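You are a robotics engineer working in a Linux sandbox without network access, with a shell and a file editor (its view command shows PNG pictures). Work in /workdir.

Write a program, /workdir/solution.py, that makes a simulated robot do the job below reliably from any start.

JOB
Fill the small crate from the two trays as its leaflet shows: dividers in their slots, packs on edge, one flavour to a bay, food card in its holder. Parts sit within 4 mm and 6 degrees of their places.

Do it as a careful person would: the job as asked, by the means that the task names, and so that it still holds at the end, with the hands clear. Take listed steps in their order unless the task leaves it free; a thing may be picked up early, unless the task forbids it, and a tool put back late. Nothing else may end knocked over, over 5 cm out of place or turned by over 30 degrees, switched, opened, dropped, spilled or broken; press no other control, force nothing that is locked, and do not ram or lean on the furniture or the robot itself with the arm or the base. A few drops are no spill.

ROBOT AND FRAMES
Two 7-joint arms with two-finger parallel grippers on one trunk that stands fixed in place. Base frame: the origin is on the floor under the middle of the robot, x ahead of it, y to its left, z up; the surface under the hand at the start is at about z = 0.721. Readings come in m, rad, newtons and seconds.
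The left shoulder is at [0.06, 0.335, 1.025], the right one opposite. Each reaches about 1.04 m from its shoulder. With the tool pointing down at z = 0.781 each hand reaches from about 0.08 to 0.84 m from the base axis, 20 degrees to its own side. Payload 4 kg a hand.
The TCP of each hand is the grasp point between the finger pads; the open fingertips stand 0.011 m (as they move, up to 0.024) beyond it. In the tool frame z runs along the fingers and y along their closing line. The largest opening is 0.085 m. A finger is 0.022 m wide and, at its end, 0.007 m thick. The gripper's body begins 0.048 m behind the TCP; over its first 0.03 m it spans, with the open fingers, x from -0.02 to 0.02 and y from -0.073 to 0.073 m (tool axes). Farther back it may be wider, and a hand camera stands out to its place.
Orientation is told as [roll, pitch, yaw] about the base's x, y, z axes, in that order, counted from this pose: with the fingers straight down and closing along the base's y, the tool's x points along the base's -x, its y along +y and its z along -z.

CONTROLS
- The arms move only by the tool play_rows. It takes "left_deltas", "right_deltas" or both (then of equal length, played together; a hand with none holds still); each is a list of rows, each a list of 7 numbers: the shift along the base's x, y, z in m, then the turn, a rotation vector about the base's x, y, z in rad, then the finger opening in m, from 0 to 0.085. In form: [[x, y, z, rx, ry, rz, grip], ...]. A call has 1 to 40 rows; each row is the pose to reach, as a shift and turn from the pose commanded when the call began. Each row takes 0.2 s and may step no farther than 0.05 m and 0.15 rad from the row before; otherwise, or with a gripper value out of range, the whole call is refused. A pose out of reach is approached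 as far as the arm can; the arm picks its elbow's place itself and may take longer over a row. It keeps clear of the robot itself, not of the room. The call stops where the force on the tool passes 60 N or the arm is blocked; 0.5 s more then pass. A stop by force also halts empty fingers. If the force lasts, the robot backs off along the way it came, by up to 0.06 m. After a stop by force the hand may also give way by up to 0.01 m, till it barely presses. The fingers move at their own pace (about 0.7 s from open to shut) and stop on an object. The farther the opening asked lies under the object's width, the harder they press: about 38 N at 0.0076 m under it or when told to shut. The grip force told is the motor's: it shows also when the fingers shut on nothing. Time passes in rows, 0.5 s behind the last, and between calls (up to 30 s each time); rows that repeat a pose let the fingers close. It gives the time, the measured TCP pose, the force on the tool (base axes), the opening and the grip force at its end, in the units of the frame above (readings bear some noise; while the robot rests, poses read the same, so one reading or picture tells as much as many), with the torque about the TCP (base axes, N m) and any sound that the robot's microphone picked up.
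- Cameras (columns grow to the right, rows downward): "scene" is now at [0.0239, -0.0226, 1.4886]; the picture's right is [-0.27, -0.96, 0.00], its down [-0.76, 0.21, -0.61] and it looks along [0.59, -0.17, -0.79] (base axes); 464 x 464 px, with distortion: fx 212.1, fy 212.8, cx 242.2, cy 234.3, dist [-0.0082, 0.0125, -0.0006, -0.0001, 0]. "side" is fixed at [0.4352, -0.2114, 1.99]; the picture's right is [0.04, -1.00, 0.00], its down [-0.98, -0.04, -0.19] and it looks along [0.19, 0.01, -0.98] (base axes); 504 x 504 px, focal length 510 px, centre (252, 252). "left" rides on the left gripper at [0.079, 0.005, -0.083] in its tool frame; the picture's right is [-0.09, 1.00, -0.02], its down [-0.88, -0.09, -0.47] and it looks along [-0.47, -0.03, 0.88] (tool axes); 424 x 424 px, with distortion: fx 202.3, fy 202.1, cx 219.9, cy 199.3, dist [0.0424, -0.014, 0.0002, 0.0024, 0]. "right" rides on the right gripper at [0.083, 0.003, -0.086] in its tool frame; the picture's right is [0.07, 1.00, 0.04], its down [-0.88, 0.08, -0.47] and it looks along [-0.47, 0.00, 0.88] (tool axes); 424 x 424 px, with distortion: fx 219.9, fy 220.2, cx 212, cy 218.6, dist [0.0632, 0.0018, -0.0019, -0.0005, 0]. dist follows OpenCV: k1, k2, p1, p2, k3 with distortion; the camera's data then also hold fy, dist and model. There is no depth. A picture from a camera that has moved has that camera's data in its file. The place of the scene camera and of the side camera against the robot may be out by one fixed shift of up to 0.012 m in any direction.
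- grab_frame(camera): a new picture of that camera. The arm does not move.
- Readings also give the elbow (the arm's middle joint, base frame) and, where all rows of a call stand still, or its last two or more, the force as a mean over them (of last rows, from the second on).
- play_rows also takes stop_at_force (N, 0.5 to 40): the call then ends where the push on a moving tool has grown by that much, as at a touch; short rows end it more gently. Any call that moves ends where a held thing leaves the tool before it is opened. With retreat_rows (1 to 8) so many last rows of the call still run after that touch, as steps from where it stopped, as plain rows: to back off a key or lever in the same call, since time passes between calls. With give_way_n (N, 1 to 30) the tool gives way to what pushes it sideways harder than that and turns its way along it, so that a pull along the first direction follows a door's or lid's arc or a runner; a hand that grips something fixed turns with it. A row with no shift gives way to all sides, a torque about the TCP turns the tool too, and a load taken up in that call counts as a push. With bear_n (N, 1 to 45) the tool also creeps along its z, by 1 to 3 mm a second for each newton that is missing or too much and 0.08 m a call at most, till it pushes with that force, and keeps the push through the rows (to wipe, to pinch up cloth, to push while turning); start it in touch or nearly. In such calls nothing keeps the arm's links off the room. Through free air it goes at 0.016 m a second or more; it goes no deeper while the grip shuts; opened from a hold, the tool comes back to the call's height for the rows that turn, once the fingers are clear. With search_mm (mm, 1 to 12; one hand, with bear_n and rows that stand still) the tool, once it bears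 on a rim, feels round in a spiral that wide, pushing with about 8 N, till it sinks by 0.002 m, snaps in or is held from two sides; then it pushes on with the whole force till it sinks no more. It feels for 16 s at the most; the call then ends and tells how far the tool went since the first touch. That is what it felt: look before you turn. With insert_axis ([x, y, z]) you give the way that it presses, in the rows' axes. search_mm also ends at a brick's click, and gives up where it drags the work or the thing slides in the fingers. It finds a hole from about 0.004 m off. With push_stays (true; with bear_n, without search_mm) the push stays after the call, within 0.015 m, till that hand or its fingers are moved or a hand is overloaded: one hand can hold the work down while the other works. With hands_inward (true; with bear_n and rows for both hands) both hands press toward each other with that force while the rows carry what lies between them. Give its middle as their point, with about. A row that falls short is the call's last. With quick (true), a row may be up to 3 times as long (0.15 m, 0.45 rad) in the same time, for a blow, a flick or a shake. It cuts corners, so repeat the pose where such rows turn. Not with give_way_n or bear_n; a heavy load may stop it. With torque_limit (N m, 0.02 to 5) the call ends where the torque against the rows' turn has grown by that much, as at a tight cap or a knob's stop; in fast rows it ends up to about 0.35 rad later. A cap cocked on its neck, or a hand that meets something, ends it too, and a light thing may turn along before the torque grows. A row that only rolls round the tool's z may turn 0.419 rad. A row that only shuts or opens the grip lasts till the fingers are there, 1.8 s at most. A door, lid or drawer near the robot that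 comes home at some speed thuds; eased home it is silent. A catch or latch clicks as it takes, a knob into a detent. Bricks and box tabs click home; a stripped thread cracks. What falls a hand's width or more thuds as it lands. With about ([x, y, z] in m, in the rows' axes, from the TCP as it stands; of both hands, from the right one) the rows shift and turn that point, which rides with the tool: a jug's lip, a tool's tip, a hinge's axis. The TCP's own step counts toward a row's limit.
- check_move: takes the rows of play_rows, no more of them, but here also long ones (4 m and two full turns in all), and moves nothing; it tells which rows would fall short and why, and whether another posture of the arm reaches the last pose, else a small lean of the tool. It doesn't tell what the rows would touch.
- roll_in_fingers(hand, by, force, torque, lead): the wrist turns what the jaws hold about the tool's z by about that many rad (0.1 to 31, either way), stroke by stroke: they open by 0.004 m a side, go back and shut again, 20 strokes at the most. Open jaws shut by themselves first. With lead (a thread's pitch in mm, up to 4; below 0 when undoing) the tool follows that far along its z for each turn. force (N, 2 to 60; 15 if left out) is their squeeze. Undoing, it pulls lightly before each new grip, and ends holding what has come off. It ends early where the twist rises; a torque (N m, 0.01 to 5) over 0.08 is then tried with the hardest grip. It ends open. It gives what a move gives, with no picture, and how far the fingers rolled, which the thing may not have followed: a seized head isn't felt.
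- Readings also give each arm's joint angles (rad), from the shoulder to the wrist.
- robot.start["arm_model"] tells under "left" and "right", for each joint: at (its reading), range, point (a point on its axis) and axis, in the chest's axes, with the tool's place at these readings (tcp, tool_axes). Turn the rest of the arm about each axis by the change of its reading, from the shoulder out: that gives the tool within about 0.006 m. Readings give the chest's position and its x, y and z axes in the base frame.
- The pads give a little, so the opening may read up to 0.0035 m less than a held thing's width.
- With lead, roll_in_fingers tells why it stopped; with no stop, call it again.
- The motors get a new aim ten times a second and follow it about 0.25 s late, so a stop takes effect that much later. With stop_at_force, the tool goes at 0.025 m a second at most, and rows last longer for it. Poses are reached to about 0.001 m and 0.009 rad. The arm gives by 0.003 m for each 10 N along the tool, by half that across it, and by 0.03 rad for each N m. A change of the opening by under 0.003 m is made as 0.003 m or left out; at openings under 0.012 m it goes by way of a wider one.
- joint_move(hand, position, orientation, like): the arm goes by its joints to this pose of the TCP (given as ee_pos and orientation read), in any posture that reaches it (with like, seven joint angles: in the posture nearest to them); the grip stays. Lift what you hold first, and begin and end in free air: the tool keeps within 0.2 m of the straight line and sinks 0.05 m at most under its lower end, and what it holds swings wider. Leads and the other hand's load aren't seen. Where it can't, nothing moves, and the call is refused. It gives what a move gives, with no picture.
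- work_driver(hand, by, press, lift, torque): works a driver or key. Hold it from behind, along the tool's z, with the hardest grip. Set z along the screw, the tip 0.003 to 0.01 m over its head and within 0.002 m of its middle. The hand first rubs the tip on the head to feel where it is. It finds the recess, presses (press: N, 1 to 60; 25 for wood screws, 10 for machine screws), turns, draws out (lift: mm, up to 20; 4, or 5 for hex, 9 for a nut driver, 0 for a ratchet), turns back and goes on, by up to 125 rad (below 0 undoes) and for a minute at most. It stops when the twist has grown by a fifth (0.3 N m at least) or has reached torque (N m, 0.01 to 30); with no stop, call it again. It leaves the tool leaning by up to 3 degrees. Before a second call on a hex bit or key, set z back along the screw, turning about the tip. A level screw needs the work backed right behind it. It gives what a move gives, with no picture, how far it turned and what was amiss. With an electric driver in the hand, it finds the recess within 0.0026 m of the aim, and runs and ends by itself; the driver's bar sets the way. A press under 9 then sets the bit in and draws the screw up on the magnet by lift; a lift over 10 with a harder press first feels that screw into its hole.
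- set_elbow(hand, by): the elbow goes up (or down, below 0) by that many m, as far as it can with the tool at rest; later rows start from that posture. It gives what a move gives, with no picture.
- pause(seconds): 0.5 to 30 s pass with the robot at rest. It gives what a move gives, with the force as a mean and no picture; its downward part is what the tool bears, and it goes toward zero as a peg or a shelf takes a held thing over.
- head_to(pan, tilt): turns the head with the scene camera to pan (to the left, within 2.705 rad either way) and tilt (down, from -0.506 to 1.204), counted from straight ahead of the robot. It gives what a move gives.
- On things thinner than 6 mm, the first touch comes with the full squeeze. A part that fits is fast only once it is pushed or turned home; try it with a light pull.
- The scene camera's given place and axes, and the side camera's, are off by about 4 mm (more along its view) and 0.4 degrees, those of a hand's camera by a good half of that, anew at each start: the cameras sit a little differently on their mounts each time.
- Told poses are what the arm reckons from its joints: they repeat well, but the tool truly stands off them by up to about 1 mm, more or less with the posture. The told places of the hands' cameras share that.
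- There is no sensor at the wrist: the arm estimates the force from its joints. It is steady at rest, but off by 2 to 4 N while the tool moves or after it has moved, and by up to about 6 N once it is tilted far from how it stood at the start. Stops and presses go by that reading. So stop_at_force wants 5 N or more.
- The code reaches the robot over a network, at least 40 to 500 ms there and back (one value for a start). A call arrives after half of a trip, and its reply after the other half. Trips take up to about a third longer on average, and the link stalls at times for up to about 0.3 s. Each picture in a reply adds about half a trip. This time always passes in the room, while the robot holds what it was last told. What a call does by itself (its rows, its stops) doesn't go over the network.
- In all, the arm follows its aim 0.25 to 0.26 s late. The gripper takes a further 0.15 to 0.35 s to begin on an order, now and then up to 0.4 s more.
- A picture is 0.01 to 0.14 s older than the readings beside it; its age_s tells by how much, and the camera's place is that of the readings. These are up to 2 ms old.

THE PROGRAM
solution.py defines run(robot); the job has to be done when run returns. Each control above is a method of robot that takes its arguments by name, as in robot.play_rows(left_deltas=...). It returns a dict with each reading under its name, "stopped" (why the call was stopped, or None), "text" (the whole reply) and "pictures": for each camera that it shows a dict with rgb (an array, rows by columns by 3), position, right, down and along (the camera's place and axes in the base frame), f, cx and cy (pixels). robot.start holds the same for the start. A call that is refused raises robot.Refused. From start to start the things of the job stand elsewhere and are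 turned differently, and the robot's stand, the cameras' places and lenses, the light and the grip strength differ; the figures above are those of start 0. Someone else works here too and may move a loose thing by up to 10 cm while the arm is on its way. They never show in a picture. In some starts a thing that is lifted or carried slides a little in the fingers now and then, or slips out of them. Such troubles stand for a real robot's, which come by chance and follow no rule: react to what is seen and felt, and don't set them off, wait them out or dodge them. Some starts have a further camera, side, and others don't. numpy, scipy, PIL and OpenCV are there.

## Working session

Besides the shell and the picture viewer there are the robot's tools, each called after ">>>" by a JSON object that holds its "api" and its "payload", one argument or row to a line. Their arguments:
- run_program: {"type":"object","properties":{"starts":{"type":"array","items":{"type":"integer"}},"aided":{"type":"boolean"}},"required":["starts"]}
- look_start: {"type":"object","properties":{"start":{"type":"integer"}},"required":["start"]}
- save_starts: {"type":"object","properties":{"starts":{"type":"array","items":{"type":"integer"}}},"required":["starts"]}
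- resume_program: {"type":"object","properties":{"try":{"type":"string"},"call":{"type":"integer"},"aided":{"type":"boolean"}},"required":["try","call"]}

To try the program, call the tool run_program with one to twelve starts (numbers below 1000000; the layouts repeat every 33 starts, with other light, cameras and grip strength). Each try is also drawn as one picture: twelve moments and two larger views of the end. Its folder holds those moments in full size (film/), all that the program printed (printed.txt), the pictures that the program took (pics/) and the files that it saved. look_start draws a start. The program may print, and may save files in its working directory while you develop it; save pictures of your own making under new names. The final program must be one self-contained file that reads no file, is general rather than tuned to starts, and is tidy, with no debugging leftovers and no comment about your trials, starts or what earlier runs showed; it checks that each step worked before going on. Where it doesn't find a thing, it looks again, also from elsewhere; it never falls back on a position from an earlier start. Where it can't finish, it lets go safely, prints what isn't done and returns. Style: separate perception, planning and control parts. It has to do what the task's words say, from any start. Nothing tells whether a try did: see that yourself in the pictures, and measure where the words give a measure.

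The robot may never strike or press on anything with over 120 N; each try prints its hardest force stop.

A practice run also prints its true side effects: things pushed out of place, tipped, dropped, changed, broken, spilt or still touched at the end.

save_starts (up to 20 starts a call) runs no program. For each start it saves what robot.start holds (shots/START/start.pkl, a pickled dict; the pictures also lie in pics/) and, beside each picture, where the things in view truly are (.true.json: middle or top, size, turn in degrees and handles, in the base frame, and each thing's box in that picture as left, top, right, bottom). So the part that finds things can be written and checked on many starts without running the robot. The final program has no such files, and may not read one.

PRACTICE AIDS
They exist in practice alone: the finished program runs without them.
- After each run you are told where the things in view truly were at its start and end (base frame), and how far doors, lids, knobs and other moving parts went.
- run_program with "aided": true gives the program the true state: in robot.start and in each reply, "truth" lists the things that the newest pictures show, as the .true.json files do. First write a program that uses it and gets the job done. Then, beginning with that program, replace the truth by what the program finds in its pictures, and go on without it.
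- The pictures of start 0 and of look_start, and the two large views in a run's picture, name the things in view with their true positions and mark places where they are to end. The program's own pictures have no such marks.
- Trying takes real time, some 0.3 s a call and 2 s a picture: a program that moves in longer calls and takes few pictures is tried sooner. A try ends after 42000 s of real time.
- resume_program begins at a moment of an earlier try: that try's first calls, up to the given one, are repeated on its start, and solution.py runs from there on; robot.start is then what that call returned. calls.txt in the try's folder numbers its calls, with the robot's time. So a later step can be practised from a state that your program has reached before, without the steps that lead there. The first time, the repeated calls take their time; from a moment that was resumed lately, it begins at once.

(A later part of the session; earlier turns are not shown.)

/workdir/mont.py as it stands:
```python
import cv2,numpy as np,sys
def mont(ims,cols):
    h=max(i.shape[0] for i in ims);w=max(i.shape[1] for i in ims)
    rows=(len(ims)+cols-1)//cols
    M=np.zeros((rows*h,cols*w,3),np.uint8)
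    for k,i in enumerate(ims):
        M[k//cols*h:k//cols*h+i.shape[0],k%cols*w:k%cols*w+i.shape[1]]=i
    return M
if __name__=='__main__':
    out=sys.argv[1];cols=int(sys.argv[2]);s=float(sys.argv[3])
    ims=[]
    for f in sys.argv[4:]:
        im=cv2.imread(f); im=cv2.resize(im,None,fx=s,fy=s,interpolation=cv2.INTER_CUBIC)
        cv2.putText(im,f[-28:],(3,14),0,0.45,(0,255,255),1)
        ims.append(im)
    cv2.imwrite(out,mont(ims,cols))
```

View /workdir/v/a.png

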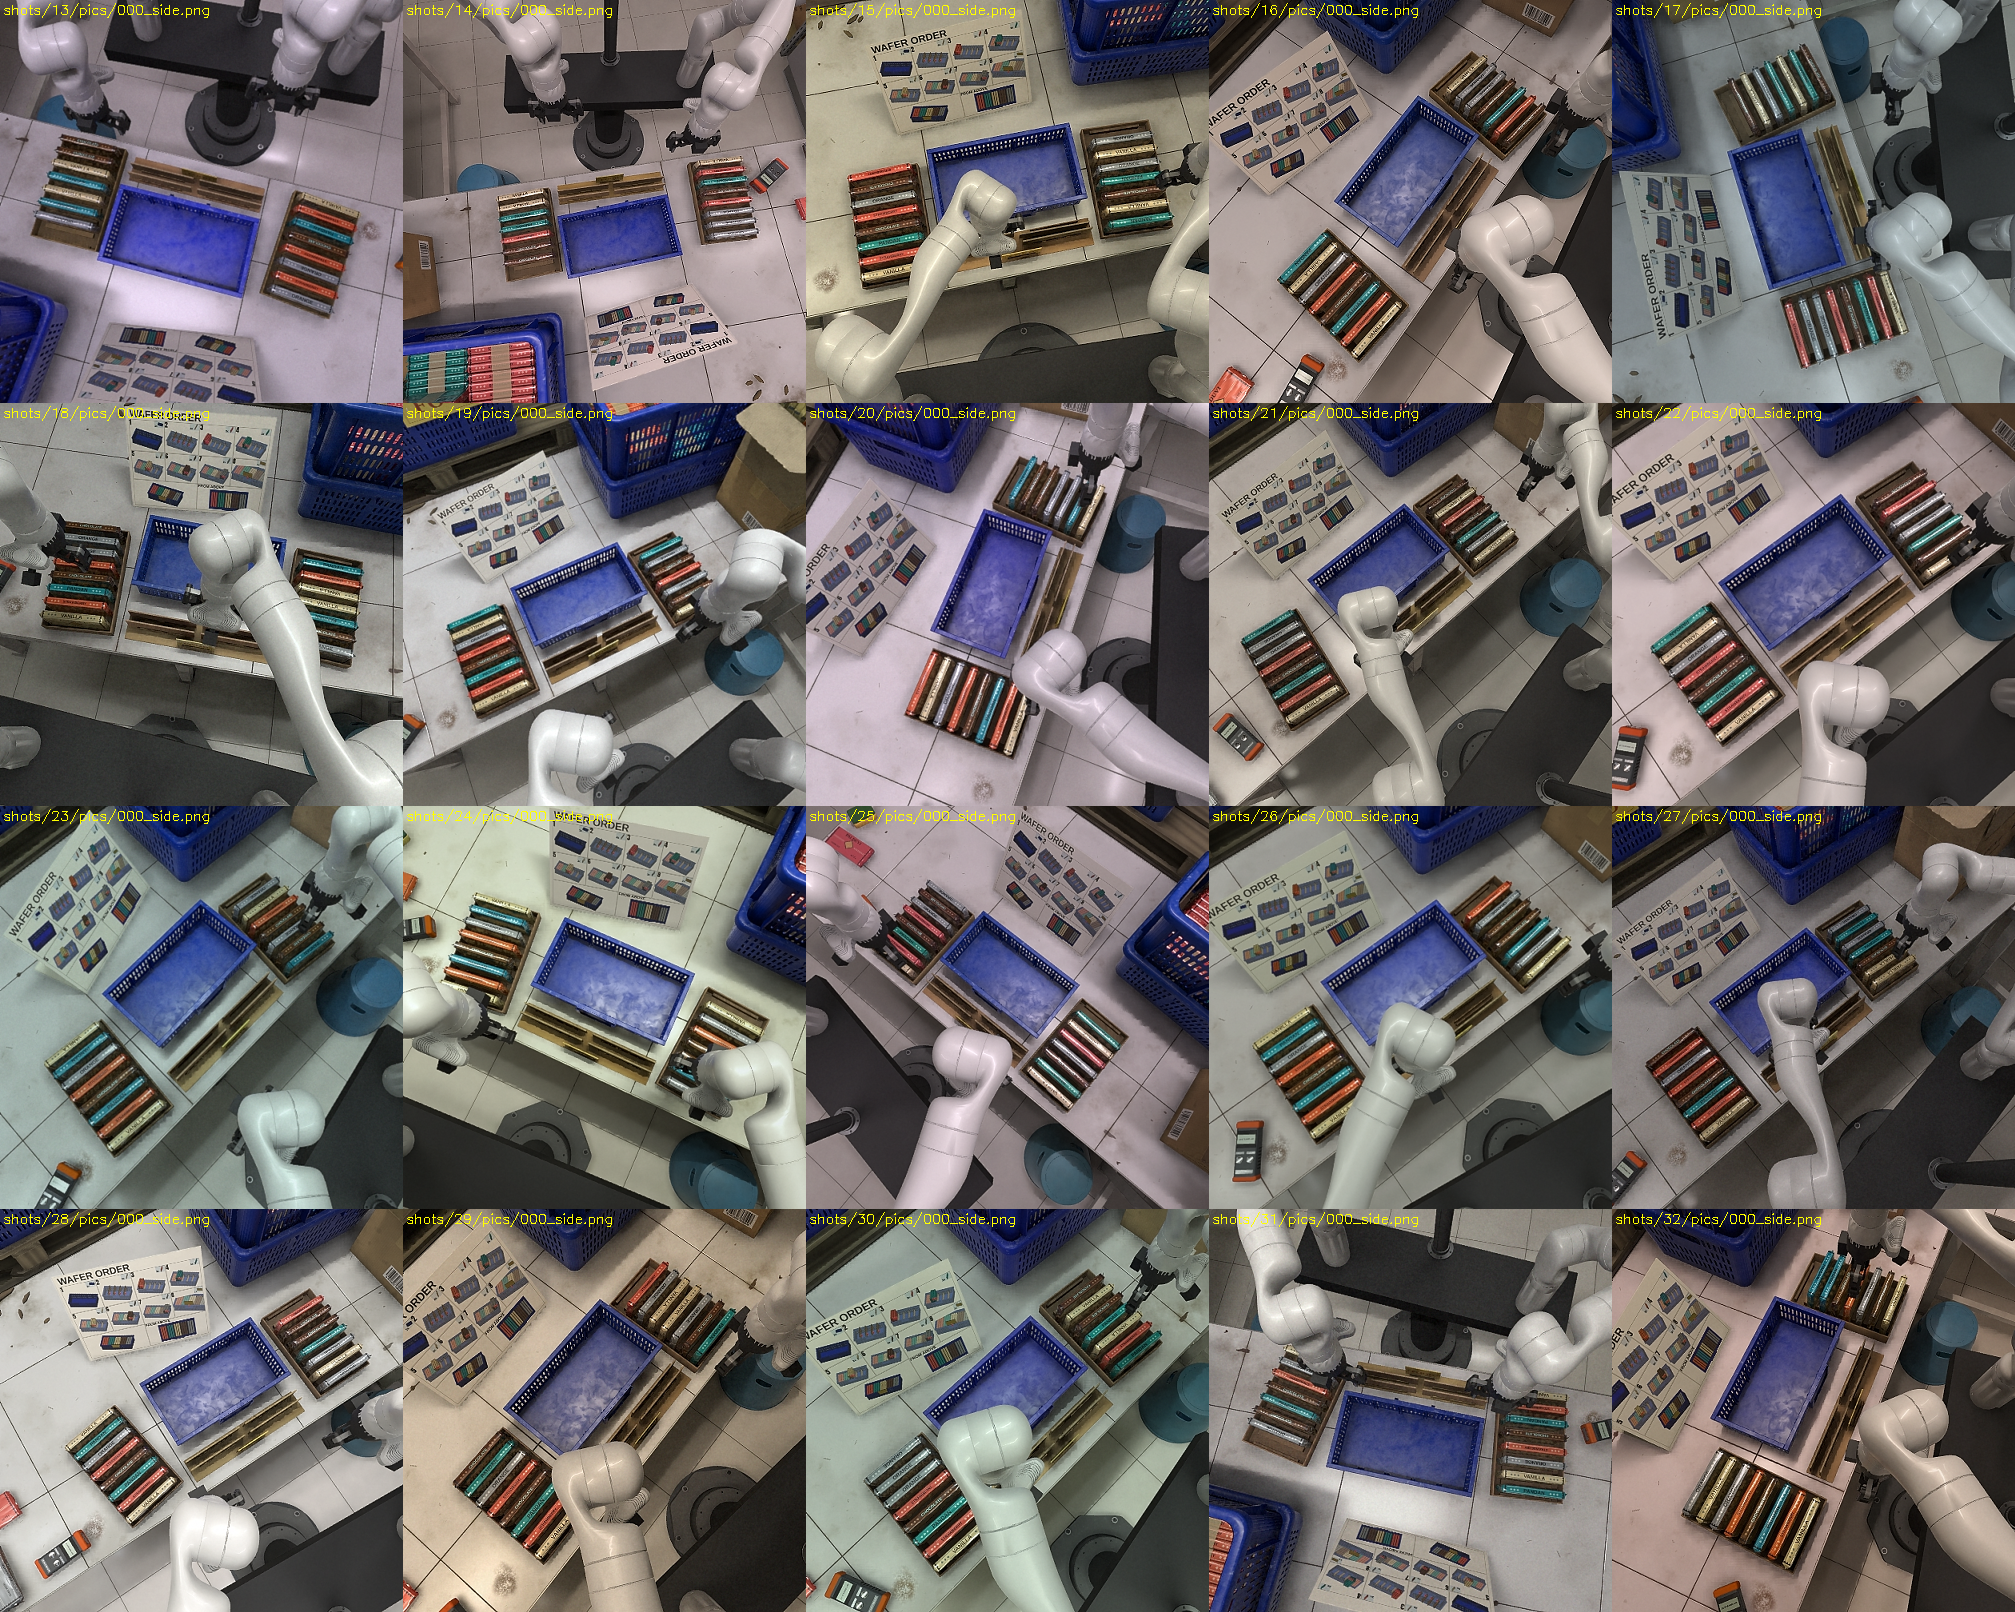

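```bash
cd /workdir; mkdir -p dev; cat > dev/xlib.py <<'E'
import numpy as np, cv2, pickle, time
from scipy.spatial.transform import Rotation as Rot
R0=np.diag([-1.,1.,-1.])
def Rz(a): return Rot.from_rotvec([0,0,a]).as_matrix()
def Ry(a): return Rot.from_rotvec([0,a,0]).as_matrix()
def Rx(a): return Rot.from_rotvec([a,0,0]).as_matrix()
def rpy2R(o): return Rot.from_euler('xyz',o).as_matrix()@R0
def R2rpy(R): return Rot.from_matrix(R@R0).as_euler('xyz')
D=np.pi/180
class X:
    def __init__(s,robot):
        s.r=robot; s.last=robot.start; s.n=0; s.log=[]
        s.cmd={h:(np.array(robot.start[h+'_ee_pos']),rpy2R(robot.start[h+'_orientation'])) for h in('left','right')}
        s.grip={h:min(0.085,robot.start[h+'_gripper_width']) for h in('left','right')}
    def pose(s,h): return np.array(s.last[h+'_ee_pos']),rpy2R(s.last[h+'_orientation'])
    def rows(s,h,p,R,g,step=0.045,rstep=0.14):
        p0,Ra=s.cmd[h]
        rv=Rot.from_matrix(R@Ra.T).as_rotvec(); d=np.array(p)-p0
        n=int(max(1,np.ceil(np.linalg.norm(d)/step),np.ceil(np.linalg.norm(rv)/rstep)))
        return [[float(v) for v in(*(d*k/n),*(rv*k/n),g)] for k in range(1,n+1)]
    def go(s,h,p=None,R=None,g=None,step=0.045,rstep=0.14,hold=1,**kw):
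        p=s.cmd[h][0] if p is None else np.array(p,float); R=s.cmd[h][1] if R is None else R
        g=s.grip[h] if g is None else g
        rows=s.rows(h,p,R,g,step,rstep); rows+=[rows[-1]]*hold
        t=time.time()
        r=s.r.play_rows(**{h+'_deltas':rows},**kw); s.last=r; s.grip[h]=g
        pm,Rm=s.pose(h)
        e=(pm-p)*1000; er=Rot.from_matrix(Rm@R.T).as_rotvec()/D
        print(h,'t=%.1f'%r['time'],'to',p.round(4),'err',e.round(1),er.round(2),'F',r[h+'_contact_force'],'w',r[h+'_gripper_width'],r[h+'_grasp_force'],'stop',r['stopped'],list(r.get('pictures',{})),'q',r[h+'_joint angles'],'%.1fs'%(time.time()-t))
        if r['stopped'] or np.linalg.norm(e)>4: print(r['text']); s.cmd[h]=(pm,Rm)
        else: s.cmd[h]=(p,R)
        return r
    def pic(s,c,name=None):
        r=s.r.grab_frame(camera=c); s.n+=1
        d=dict(r); d['name']=name or str(s.n); d['cam']=c; d['read']={k:v for k,v in s.last.items() if k not in('pictures','truth')}
        s.log.append(d); pickle.dump(s.log,open('log.pkl','wb'))
        return r
def crate_frame(truth):
    cr=[t for t in truth if 'crate' in t['name']][0]
    a=(cr['yaw']+90)*D; o=np.array(cr['centre']); o[2]-=0.05
    return o,Rz(a)
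E
cat > dev/x1.py <<'E'
def run(robot):
    x=X(robot)
    tr=robot.start['truth']; print(type(tr),len(tr))
    if isinstance(tr,dict): tr=tr['things']
    o,C=crate_frame(tr)
    W=lambda *p:o+C@np.array(p)
    x.go('left',[0.35,0.5,1.1])
    r=x.go('right',W(-0.08,0,0.30),C@R0); print(r['text']); print(r.keys())
    r=x.pic('right'); print(r.keys()); print(r['text'])
    x.go('right',W(0.0,-0.075,0.16),C@Ry(-15*D)@R0); x.pic('right')
    x.go('right',W(0.0,0.0,0.16),C@Ry(0*D)@R0); x.pic('right')
    x.go('right',W(0.08,0.0,0.16),C@Ry(0*D)@R0); x.pic('right')
    x.go('right',W(0.17,0.0,0.20),C@Ry(-35*D)@R0); x.pic('right')
    x.go('right',W(0.20,-0.08,0.15),C@Ry(-45*D)@R0); x.pic('right')
    x.go('right',W(-0.08,0.0,0.18),C@R0); x.pic('right')
    x.go('right',W(-0.12,0.0,0.135),C@R0); x.pic('right')
    x.go('right',W(-0.20,0.0,0.135),C@R0); x.pic('right')
    x.go('right',W(-0.12,-0.1,0.18),C@Rz(90*D)@R0); x.pic('right')
    x.go('right',W(-0.12,0.03,0.14),C@Rz(90*D)@R0); x.pic('right')
    x.go('right',W(-0.0,0.03,0.18),C@Rz(90*D)@R0); x.pic('right')
    x.go('right',W(-0.05,-0.34,0.25),C@Rz(90*D)@R0); x.pic('right')
    x.go('right',W(0.04,-0.34,0.14),C@Rz(90*D)@R0); x.pic('right')
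    x.go('right',W(0.08,-0.34,0.14),C@R0); x.pic('right')
    x.go('right',W(-0.15,-0.34,0.14),C@R0); x.pic('right')
    x.go('right',[0.35,-0.5,1.1],R0); x.pic('scene'); x.pic('side')
E
cat dev/xlib.py dev/x1.py > solution.py
```

```text
(no output)
```

>>> {"api": "run_program", "payload": {
  "starts": [7],
  "aided": true
}}

```text
start 7: the program ran to its end; ended at 38 s after 36 calls; force stops 0; side effects: none; picture: runs/004_start7/film.png
truly, at the start (base frame, m): small blue crate middle [0.658, 0.058, 0.77], turned -86.0 degrees; card divider middle [0.492, 0.154, 0.757], turned -85.0 degrees; card divider middle [0.512, -0.062, 0.757], turned 95.0 degrees; card divider middle [0.464, 0.151, 0.757], turned -85.0 degrees; card divider middle [0.483, -0.064, 0.757], turned 95.0 degrees; food card middle [0.445, 0.041, 0.761], turned 95.0 degrees; vanilla tray pack middle [0.436, 0.389, 0.768], turned -86.0 degrees; strawberry tray pack middle [0.476, 0.392, 0.768], turned -86.0 degrees; pandan tray pack middle [0.516, 0.394, 0.768], turned -86.0 degrees; chocolate tray pack middle [0.556, 0.397, 0.768], turned -86.0 degrees; strawberry tray pack middle [0.595, 0.4, 0.768], turned -86.0 degrees; orange tray pack middle [0.635, 0.402, 0.768], turned -86.0 degrees; vanilla tray pack middle [0.715, 0.408, 0.768], turned 94.0 degrees; pandan tray pack middle [0.594, -0.285, 0.768], turned 94.0 degrees; chocolate tray pack middle [0.675, 0.405, 0.768], turned -86.0 degrees; pandan tray pack middle [0.474, -0.292, 0.768], turned 94.0 degrees
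truly, at the end (base frame, m): small blue crate middle [0.658, 0.058, 0.77], turned -86.0 degrees; card divider middle [0.492, 0.154, 0.757], turned -85.0 degrees; card divider middle [0.512, -0.062, 0.757], turned 95.0 degrees; card divider middle [0.464, 0.151, 0.757], turned -85.0 degrees; card divider middle [0.483, -0.064, 0.757], turned 95.0 degrees; food card middle [0.445, 0.041, 0.761], turned 95.0 degrees; vanilla tray pack middle [0.436, 0.389, 0.768], turned -86.0 degrees; strawberry tray pack middle [0.476, 0.392, 0.768], turned -86.0 degrees; pandan tray pack middle [0.516, 0.394, 0.768], turned -86.0 degrees; chocolate tray pack middle [0.556, 0.397, 0.768], turned -86.0 degrees; strawberry tray pack middle [0.595, 0.4, 0.768], turned -86.0 degrees; orange tray pack middle [0.635, 0.402, 0.768], turned -86.0 degrees; vanilla tray pack middle [0.715, 0.408, 0.768], turned 94.0 degrees; pandan tray pack middle [0.594, -0.285, 0.768], turned 94.0 degrees; chocolate tray pack middle [0.675, 0.405, 0.768], turned -86.0 degrees; pandan tray pack middle [0.474, -0.292, 0.768], turned 94.0 degrees
_grasp_force: 0.1
left_joint angles: [-1.62, 0.515, -1.702, 1.599, 0.511, 1.611, 3.061]
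left_elbow: [0.038, 0.5311, 1.3939]
right_ee_pos: [0.5281, -0.03, 0.8895]
right_orientation: [0.002, -0.003, 1.318]
right_contact_force: [-2.6, 0.6, -1.3]
right_moment: [-0.16, -0.25, 0.17]
right_gripper_width: 0.0853
right_grasp_force: 0.0
right_joint angles: [0.093, 1.515, -2.032, 1.306, 1.641, 2.026, 3.063]
right_elbow: [0.479, -0.3061, 1.0541]
right hand out of reach, approached as far as the arm can: row 1 (row 1: joint 6, 7 at its end (1 is at the shoulder); short by 0.04 m and 0.052 rad)
right joints allow a turn about the tool's z of: [6.109, 0.0]
chest position: [-0.0, -0.0, 1.0247]
chest axes: [[1.0, 0.0, 0.0], [0.0, 1.0, 0.0], [0.0, 0.0, 1.0]]
head pan, tilt: [0.108, 0.911]
right t=28.9 to [ 0.7216 -0.2784  0.86  ] err [-193.3  246.5   29.5] [  0.24   0.09 -19.  ] F [-1.7, -1.2, -1.7] w 0.0853 0.1 stop None [] q [0.087, 1.515, -2.032, 1.311, 1.639, 2.026, 3.056] 0.6s
time: 28.9
left_ee_pos: [0.3499, 0.5001, 1.1]
left_orientation: [0.0, 0.002, 0.0]
left_contact_force: [0.8, 0.6, 0.9]
left_moment: [-0.05, -0.08, -0.08]
left_gripper_width: 0.0853
left_grasp_force: 0.0
left_joint angles: [-1.62, 0.515, -1.702, 1.599, 0.511, 1.611, 3.061]
left_elbow: [0.038, 0.5311, 1.3939]
right_ee_pos: [0.5283, -0.0319, 0.8895]
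right_orientation: [0.002, -0.004, 1.309]
right_contact_force: [-1.7, -1.2, -1.7]
right_moment: [0.11, -0.09, 0.09]
right_gripper_width: 0.0853
right_grasp_force: 0.1
right_joint angles: [0.087, 1.515, -2.032, 1.311, 1.639, 2.026, 3.056]
right_elbow: [0.4787, -0.3079, 1.0541]
right hand out of reach, approached as far as the arm can: row 1 (row 1: joint 6, 7 at its end (1 is at the shoulder); short by 0.038 m and 0.035 rad)
right joints allow a turn about the tool's z of: [6.109, 0.0]
chest position: [-0.0, -0.0, 1.0247]
chest axes: [[1.0, 0.0, 0.0], [0.0, 1.0, 0.0], [0.0, 0.0, 1.0]]
head pan, tilt: [0.108, 0.911]
right t=31.9 to [ 0.7615 -0.2756  0.86  ] err [ 0.4  0.1 -1.2] [-0.03  0.4   0.3 ] F [-1.8, 0.0, -0.4] w 0.0853 0.2 stop None [] q [-0.07, 1.391, -1.599, 0.375, 1.529, 1.756, 2.904] 1.6s
right t=34.6 to [ 0.5321 -0.2916  0.86  ] err [ 0.1  0.2 -0.6] [-0.07  0.17  0.18] F [-1.3, 0.8, -1.5] w 0.0853 0.0 stop None [] q [-0.585, 1.374, -1.751, 1.655, 1.354, 1.733, 2.11] 1.4s
right t=37.5 to [ 0.35 -0.5   1.1 ] err [-0.4  0.1 -0.2] [0.06 0.17 0.11] F [-2.7, -0.1, -1.3] w 0.0853 0.1 stop None [] q [-1.429, 0.852, -2.03, 1.6, 0.785, 1.892, 2.663] 1.6s
```

```bash
cd /workdir; ls -R runs/004_start7 | head -70; cat runs/004_start7/printed.txt | head -150; cat runs/004_start7/calls.txt | head
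```

```text
runs/004_start7:
calls.txt
film
film.png
log.pkl
pics
printed.txt
solution.py

runs/004_start7/film:
00_0s.png
01_5s.png
02_5s.png
03_11s.png
04_17s.png
05_24s.png
06_24s.png
07_32s.png
08_38s.png
09_38s.png
10_38s.png
11_38s.png

runs/004_start7/pics:
000_left.json
000_left.png
000_right.json
000_right.png
000_scene.json
000_scene.png
000_side.json
000_side.png
003_right.json
003_right.png
006_right.json
006_right.png
008_right.json
008_right.png
011_right.json
011_right.png
013_right.json
013_right.png
015_right.json
015_right.png
018_right.json
018_right.png
020_right.json
020_right.png
022_right.json
022_right.png
025_right.json
025_right.png
027_right.json
027_right.png
029_right.json
029_right.png
031_right.json
031_right.png
033_right.json
033_right.png
036_right.json
036_right.png
038_right.json
038_right.png
041_scene.json
041_scene.png
042_side.json
042_side.png
<class 'list'> 16
left t=2.7 to [0.35 0.5  1.1 ] err [-0.6 -0.2 -0.3] [0. 0. 0.] F [-1.3, -0.3, 0.6] w 0.0853 0.0 stop None [] q [-1.623, 0.515, -1.705, 1.602, 0.51, 1.607, 3.061] 1.5s
right t=5.0 to [0.5782 0.0524 1.02  ] err [ 0.2  0.3 -0.1] [-0.01  0.17  0.13] F [-1.6, 0.3, -1.5] w 0.0853 0.0 stop None [] q [0.532, 0.955, -0.478, 0.478, 0.389, 1.754, 2.463] 1.3s
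time: 5.0
left_ee_pos: [0.3499, 0.5002, 1.1]
left_orientation: [0.0, 0.002, 0.0]
left_contact_force: [-0.7, -1.8, 0.8]
left_moment: [0.31, -0.24, -0.06]
left_gripper_width: 0.0853
left_grasp_force: 0.1
left_joint angles: [-1.62, 0.515, -1.7, 1.599, 0.51, 1.611, 3.061]
left_elbow: [0.038, 0.5311, 1.3939]
right_ee_pos: [0.5784, 0.0527, 1.0199]
right_orientation: [0.0, 0.003, 0.072]
right_contact_force: [-1.6, 0.3, -1.5]
right_moment: [-0.04, -0.21, 0.02]
right_gripper_width: 0.0853
right_grasp_force: 0.0
right_joint angles: [0.532, 0.955, -0.478, 0.478, 0.389, 1.754, 2.463]
right_elbow: [0.3579, -0.1621, 1.2709]
right joints allow a turn about the tool's z of: [5.76, -0.698]
chest position: [-0.0, -0.0, 1.0247]
chest axes: [[1.0, 0.0, 0.0], [0.0, 1.0, 0.0], [0.0, 0.0, 1.0]]
head pan, tilt: [0.108, 0.911]
dict_keys(['stopped', 'text', 'time', 'left_ee_pos', 'left_orientation', 'left_contact_force', 'left_moment', 'left_gripper_width', 'left_grasp_force', 'left_joint angles', 'left_elbow', 'right_ee_pos', 'right_orientation', 'right_contact_force', 'right_moment', 'right_gripper_width', 'right_grasp_force', 'right_joint angles', 'right_elbow', "right joints allow a turn about the tool's z of", 'chest position', 'chest axes', 'head pan, tilt', 'truth', 'pictures'])
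dict_keys(['stopped', 'text', 'taken', 'truth', 'pictures'])
taken
right t=6.9 to [ 0.6632 -0.0168  0.88  ] err [-0.7  0.1 -0.3] [ 0.   -0.01  0.01] F [-1.2, 0.6, -3.0] w 0.0853 0.2 stop None [] q [0.319, 0.906, -0.473, 1.107, 0.592, 1.019, 2.354] 1.1s
right t=9.1 to [0.658 0.058 0.88 ] err [-0.3 -0.1 -0.6] [ 0.13 -0.16  0.13] F [-0.8, 0.9, -1.0] w 0.0853 0.1 stop None [] q [0.529, 1.267, -0.503, 0.227, 0.48, 1.67, 2.576] 1.2s
right t=10.6 to [0.7378 0.0636 0.88  ] err [-74.   -6.1  -0.3] [ 0.13 -0.16  0.13] F [-0.7, 0.7, -0.1] w 0.0853 0.0 stop None [] q [0.562, 1.337, -0.48, 0.042, 0.476, 1.763, 2.632] 0.8s
time: 10.6
left_ee_pos: [0.3499, 0.5001, 1.1]
left_orientation: [0.0, 0.002, 0.0]
left_contact_force: [-0.4, -0.9, 0.6]
left_moment: [0.17, -0.21, -0.01]
left_gripper_width: 0.0853
left_grasp_force: 0.0
left_joint angles: [-1.62, 0.515, -1.7, 1.599, 0.51, 1.611, 3.061]
left_elbow: [0.038, 0.5311, 1.3939]
right_ee_pos: [0.6638, 0.0575, 0.8797]
right_orientation: [0.002, -0.003, 0.072]
right_contact_force: [-0.7, 0.7, -0.1]
right_moment: [-0.09, 0.04, 0.03]
right_gripper_width: 0.0853
right_grasp_force: 0.0
right_joint angles: [0.562, 1.337, -0.48, 0.042, 0.476, 1.763, 2.632]
right_elbow: [0.4092, -0.1171, 1.125]
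right hand out of reach, approached as far as the arm can: row 1 (row 1: joint 4 at its end (1 is at the shoulder); short by 0.034 m and 0.0 rad)
right joints allow a turn about the tool's z of: [5.585, -0.349]
chest position: [-0.0, -0.0, 1.0247]
chest axes: [[1.0, 0.0, 0.0], [0.0, 1.0, 0.0], [0.0, 0.0, 1.0]]
head pan, tilt: [0.108, 0.911]
right t=12.9 to [0.8276 0.0699 0.92  ] err [-0.1  0.6 -0.1] [ 0.1  -0.06 -0.04] F [-0.5, -0.4, -2.5] w 0.0853 0.1 stop None [] q [0.546, 1.206, -0.202, 0.384, 0.543, 1.047, 2.491] 1.3s
right t=14.8 to [ 0.8631 -0.0079  0.87  ] err [-0.1  0.7 -0.4] [ 0.32  0.04 -0.18] F [0.2, 1.7, -3.0] w 0.0853 0.0 stop None [] q [0.468, 1.096, -0.035, 0.899, 0.688, 0.499, 2.232] 1.0s
right t=17.4 to [0.5782 0.0524 0.9   ] err [1.1 0.5 0.1] [ 0.18 -0.1  -0.1 ] F [-2.3, 0.9, -2.0] w 0.0853 0.1 stop None [] q [0.492, 0.962, -0.396, 0.848, 0.328, 1.375, 2.417] 1.4s
right t=18.9 to [0.5383 0.0496 0.855 ] err [ 0.3  0.4 -0.2] [ 0.18 -0.1  -0.1 ] F [-3.8, -1.1, -2.6] w 0.0853 0.1 stop None [] q [0.49, 0.918, -0.398, 1.105, 0.339, 1.176, 2.335] 0.8s
right t=20.4 to [0.4585 0.044  0.855 ] err [0.1 0.3 0. ] [ 0.18 -0.1  -0.1 ] F [0.3, -0.8, -1.5] w 0.0853 0.0 stop None [] q [0.522, 0.782, -0.415, 1.401, 0.339, 1.025, 2.204] 0.8s
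right t=24.1 to [ 0.5453 -0.0501  0.9   ] err [-17.7  19.7  -9.7] [  0.22  -0.14 -19.  ] F [-1.8, 1.0, -1.6] w 0.0853 0.0 stop None [] q [0.058, 1.44, -1.901, 1.311, 1.527, 1.918, 3.054] 2.2s
time: 24.1
left_ee_pos: [0.3499, 0.5002, 1.1]
left_orientation: [0.0, 0.002, 0.0]
left_contact_force: [0.7, -0.1, 0.6]
left_moment: [0.03, -0.1, -0.08]
left_gripper_width: 0.0853
left_grasp_force: 0.0
left_joint angles: [-1.62, 0.515, -1.702, 1.599, 0.511, 1.611, 3.061]
left_elbow: [0.038, 0.5311, 1.3939]
right_ee_pos: [0.5276, -0.0304, 0.8903]
right_orientation: [-0.002, -0.004, 1.309]
right_contact_force: [-1.8, 1.0, -1.6]
right_moment: [-0.08, -0.28, 0.05]
right_gripper_width: 0.0853
right_grasp_force: 0.0
right_joint angles: [0.058, 1.44, -1.901, 1.311, 1.527, 1.918, 3.054]
right_elbow: [0.4758, -0.3199, 1.0861]
right hand out of reach, approached as far as the arm can: row 10 (row 10: joint 7 at its end (1 is at the shoulder); short by 0.006 m and 0.07 rad)
right joints allow a turn about the tool's z of: [6.283, 0.0]
chest position: [-0.0, -0.0, 1.0247]
chest axes: [[1.0, 0.0, 0.0], [0.0, 1.0, 0.0], [0.0, 0.0, 1.0]]
head pan, tilt: [0.108, 0.911]
right t=25.5 to [0.5362 0.0796 0.86  ] err [  -8.1 -108.    29.1] [  0.18   0.1  -18.48] F [-2.3, -0.4, -1.7] w 0.0853 0.0 stop None [] q [0.096, 1.517, -2.033, 1.302, 1.642, 2.026, 3.065] 0.7s
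time: 25.5
left_ee_pos: [0.3498, 0.5002, 1.1]
left_orientation: [0.0, 0.002, 0.0]
left_contact_force: [0.8, 0.6, 0.9]
left_moment: [-0.05, -0.09, -0.07]
left_gripper_width: 0.0853
left_grasp_force: 0.1
left_joint angles: [-1.62, 0.515, -1.702, 1.599, 0.511, 1.611, 3.061]
left_elbow: [0.038, 0.5311, 1.3939]
right_ee_pos: [0.5281, -0.0284, 0.8891]
right_orientation: [0.002, -0.003, 1.318]
right_contact_force: [-2.3, -0.4, -1.7]
right_moment: [0.03, -0.19, 0.19]
right_gripper_width: 0.0853
right_grasp_force: 0.0
right_joint angles: [0.096, 1.517, -2.033, 1.302, 1.642, 2.026, 3.065]
right_elbow: [0.4791, -0.3041, 1.0539]
right hand out of reach, approached as far as the arm can: row 1 (row 1: joint 6, 7 at its end (1 is at the shoulder); short by 0.036 m and 0.105 rad)
right joints allow a turn about the tool's z of: [6.109, 0.0]
chest position: [-0.0, -0.0, 1.0247]
chest axes: [[1.0, 0.0, 0.0], [0.0, 1.0, 0.0], [0.0, 0.0, 1.0]]
head pan, tilt: [0.108, 0.911]
right t=26.6 to [0.6559 0.0879 0.9   ] err [-127.7 -116.4  -10.7] [  0.18   0.1  -18.48] F [-2.1, -0.4, -1.7] w 0.0853 0.1 stop None [] q [0.096, 1.515, -2.032, 1.302, 1.642, 2.026, 3.065] 0.6s
time: 26.6
left_ee_pos: [0.3498, 0.5002, 1.1]
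left_orientation: [0.0, 0.002, 0.0]
left_contact_force: [0.8, 0.5, 0.9]
left_moment: [-0.04, -0.08, -0.07]
left_gripper_width: 0.0853
left_grasp_force: 0.0
left_joint angles: [-1.62, 0.515, -1.702, 1.599, 0.511, 1.611, 3.061]
left_elbow: [0.038, 0.5311, 1.3939]
right_ee_pos: [0.5282, -0.0285, 0.8893]
right_orientation: [0.002, -0.003, 1.318]
right_contact_force: [-2.1, -0.4, -1.7]
right_moment: [0.04, -0.21, 0.18]
right_gripper_width: 0.0853
right_grasp_force: 0.1
right_joint angles: [0.096, 1.515, -2.032, 1.302, 1.642, 2.026, 3.065]
right_elbow: [0.4791, -0.3041, 1.0539]
right hand out of reach, approached as far as the arm can: row 1 (row 1: joint 6, 7 at its end (1 is at the shoulder); short by 0.043 m and 0.087 rad)
right joints allow a turn about the tool's z of: [6.109, 0.0]
chest position: [-0.0, -0.0, 1.0247]
chest axes: [[1.0, 0.0, 0.0], [0.0, 1.0, 0.0], [0.0, 0.0, 1.0]]
head pan, tilt: [0.108, 0.911]
right t=27.7 to [ 0.6318 -0.2847  0.97  ] err [-103.7  254.7  -80.5] [  0.18   0.1  -18.48] F [-2.6, 0.6, -1.3] w 0.0853 0.0 stop None [] q [0.093, 1.515, -2.032, 1.306, 1.641, 2.026, 3.063] 0.6s
time: 27.7
left_ee_pos: [0.3499, 0.5001, 1.1]
left_orientation: [0.0, 0.002, 0.0]
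left_contact_force: [0.7, 0.6, 1.0]
left_moment: [-0.05, -0.09, -0.07]
left_gripper_width: 0.0853
left_grasp_force: 0.1
left_joint angles: [-1.62, 0.515, -1.702, 1.599, 0.511, 1.611, 3.061]
left_elbow: [0.038, 0.5311, 1.3939]
right_ee_pos: [0.5281, -0.03, 0.8895]
right_orientation: [0.002, -0.003, 1.318]
right_contact_force: [-2.6, 0.6, -1.3]
right_moment: [-0.16, -0.25, 0.17]
right_gripper_width: 0.0853
right_grasp_force: 0.0
right_joint angles: [0.093, 1.515, -2.032, 1.306, 1.641, 2.026, 3.063]
right_elbow: [0.479, -0.3061, 1.0541]
right hand out of reach, approached as far as the arm can: row 1 (row 1: joint 6, 7 at its end (1 is at the shoulder); short by 0.04 m and 0.052 rad)
right joints allow a turn about the tool's z of: [6.109, 0.0]
chest position: [-0.0, -0.0, 1.0247]
chest axes: [[1.0, 0.0, 0.0], [0.0, 1.0, 0.0], [0.0, 0.0, 1.0]]
head pan, tilt: [0.108, 0.911]
right t=28.9 to [ 0.7216 -0.2784  0.86  ] err [-193.3  246.5   29.5] [  0.24   0.09 -19.  ] F [-1.7, -1.2, -1.7] w 0.0853 0.1 stop None [] q [0.087, 1.515, -2.032, 1.311, 1.639, 2.026, 3.056] 0.6s
1 2.7 s play_rows
2 5.0 s play_rows
3 5.1 s grab_frame
4 6.9 s play_rows
5 7.1 s grab_frame
6 9.1 s play_rows
7 9.3 s grab_frame
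8 10.6 s play_rows
9 10.8 s grab_frame
10 12.9 s play_rows
```

View /workdir/runs/004_start7/film.png

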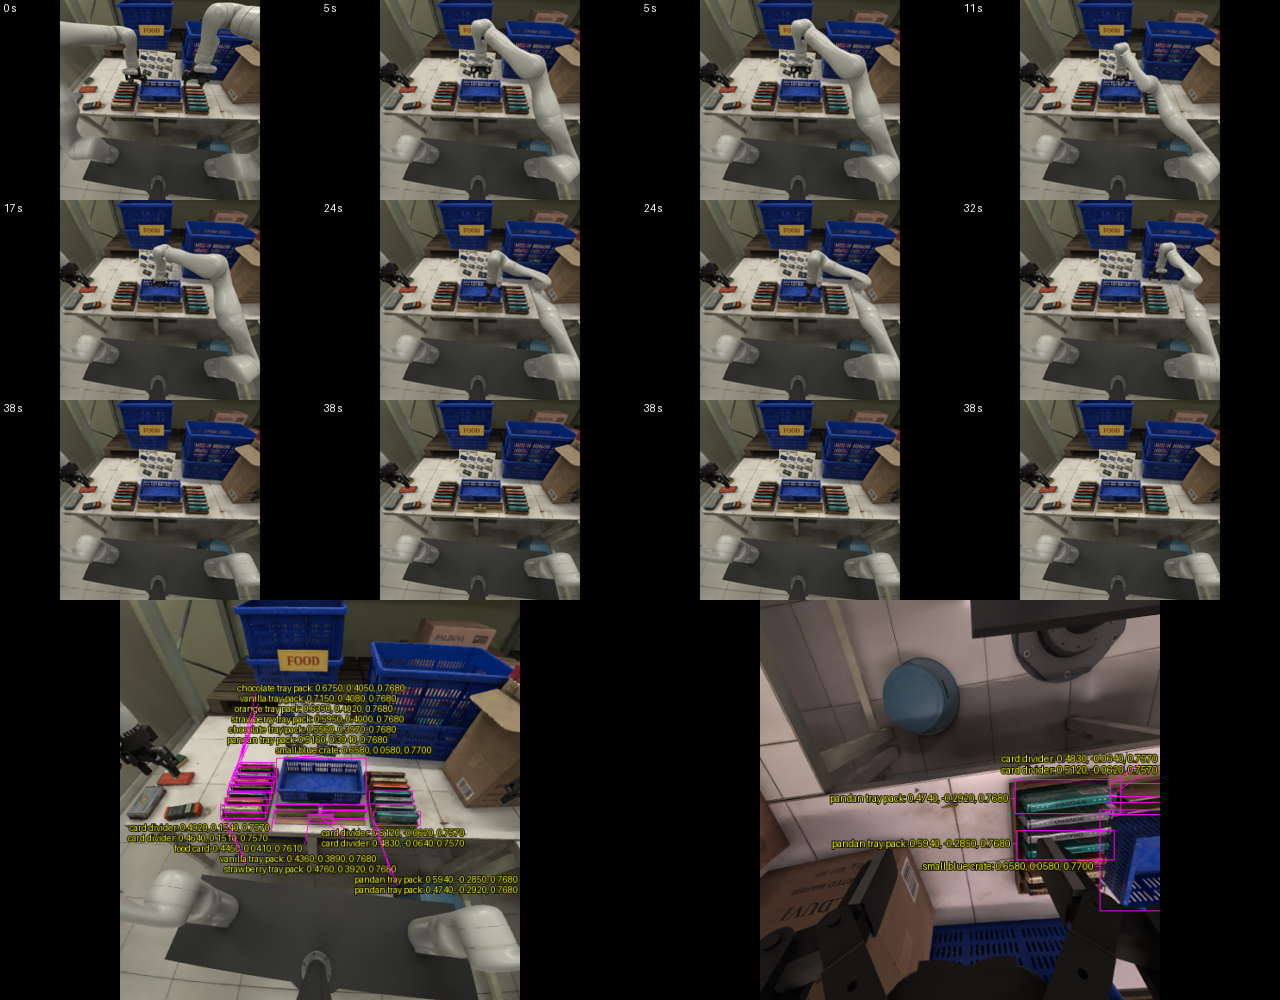

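```bash
cd /workdir; P=runs/004_start7/pics; python3 mont.py v/a.png 2 2.2 $P/{003,006,008,013}_right.png; python3 mont.py v/b.png 2 2.2 $P/{015,018,020,022}_right.png;  python3 mont.py v/c.png 2 2.2 $P/{025,027,036,038}_right.png
```

```text
(no output)
```

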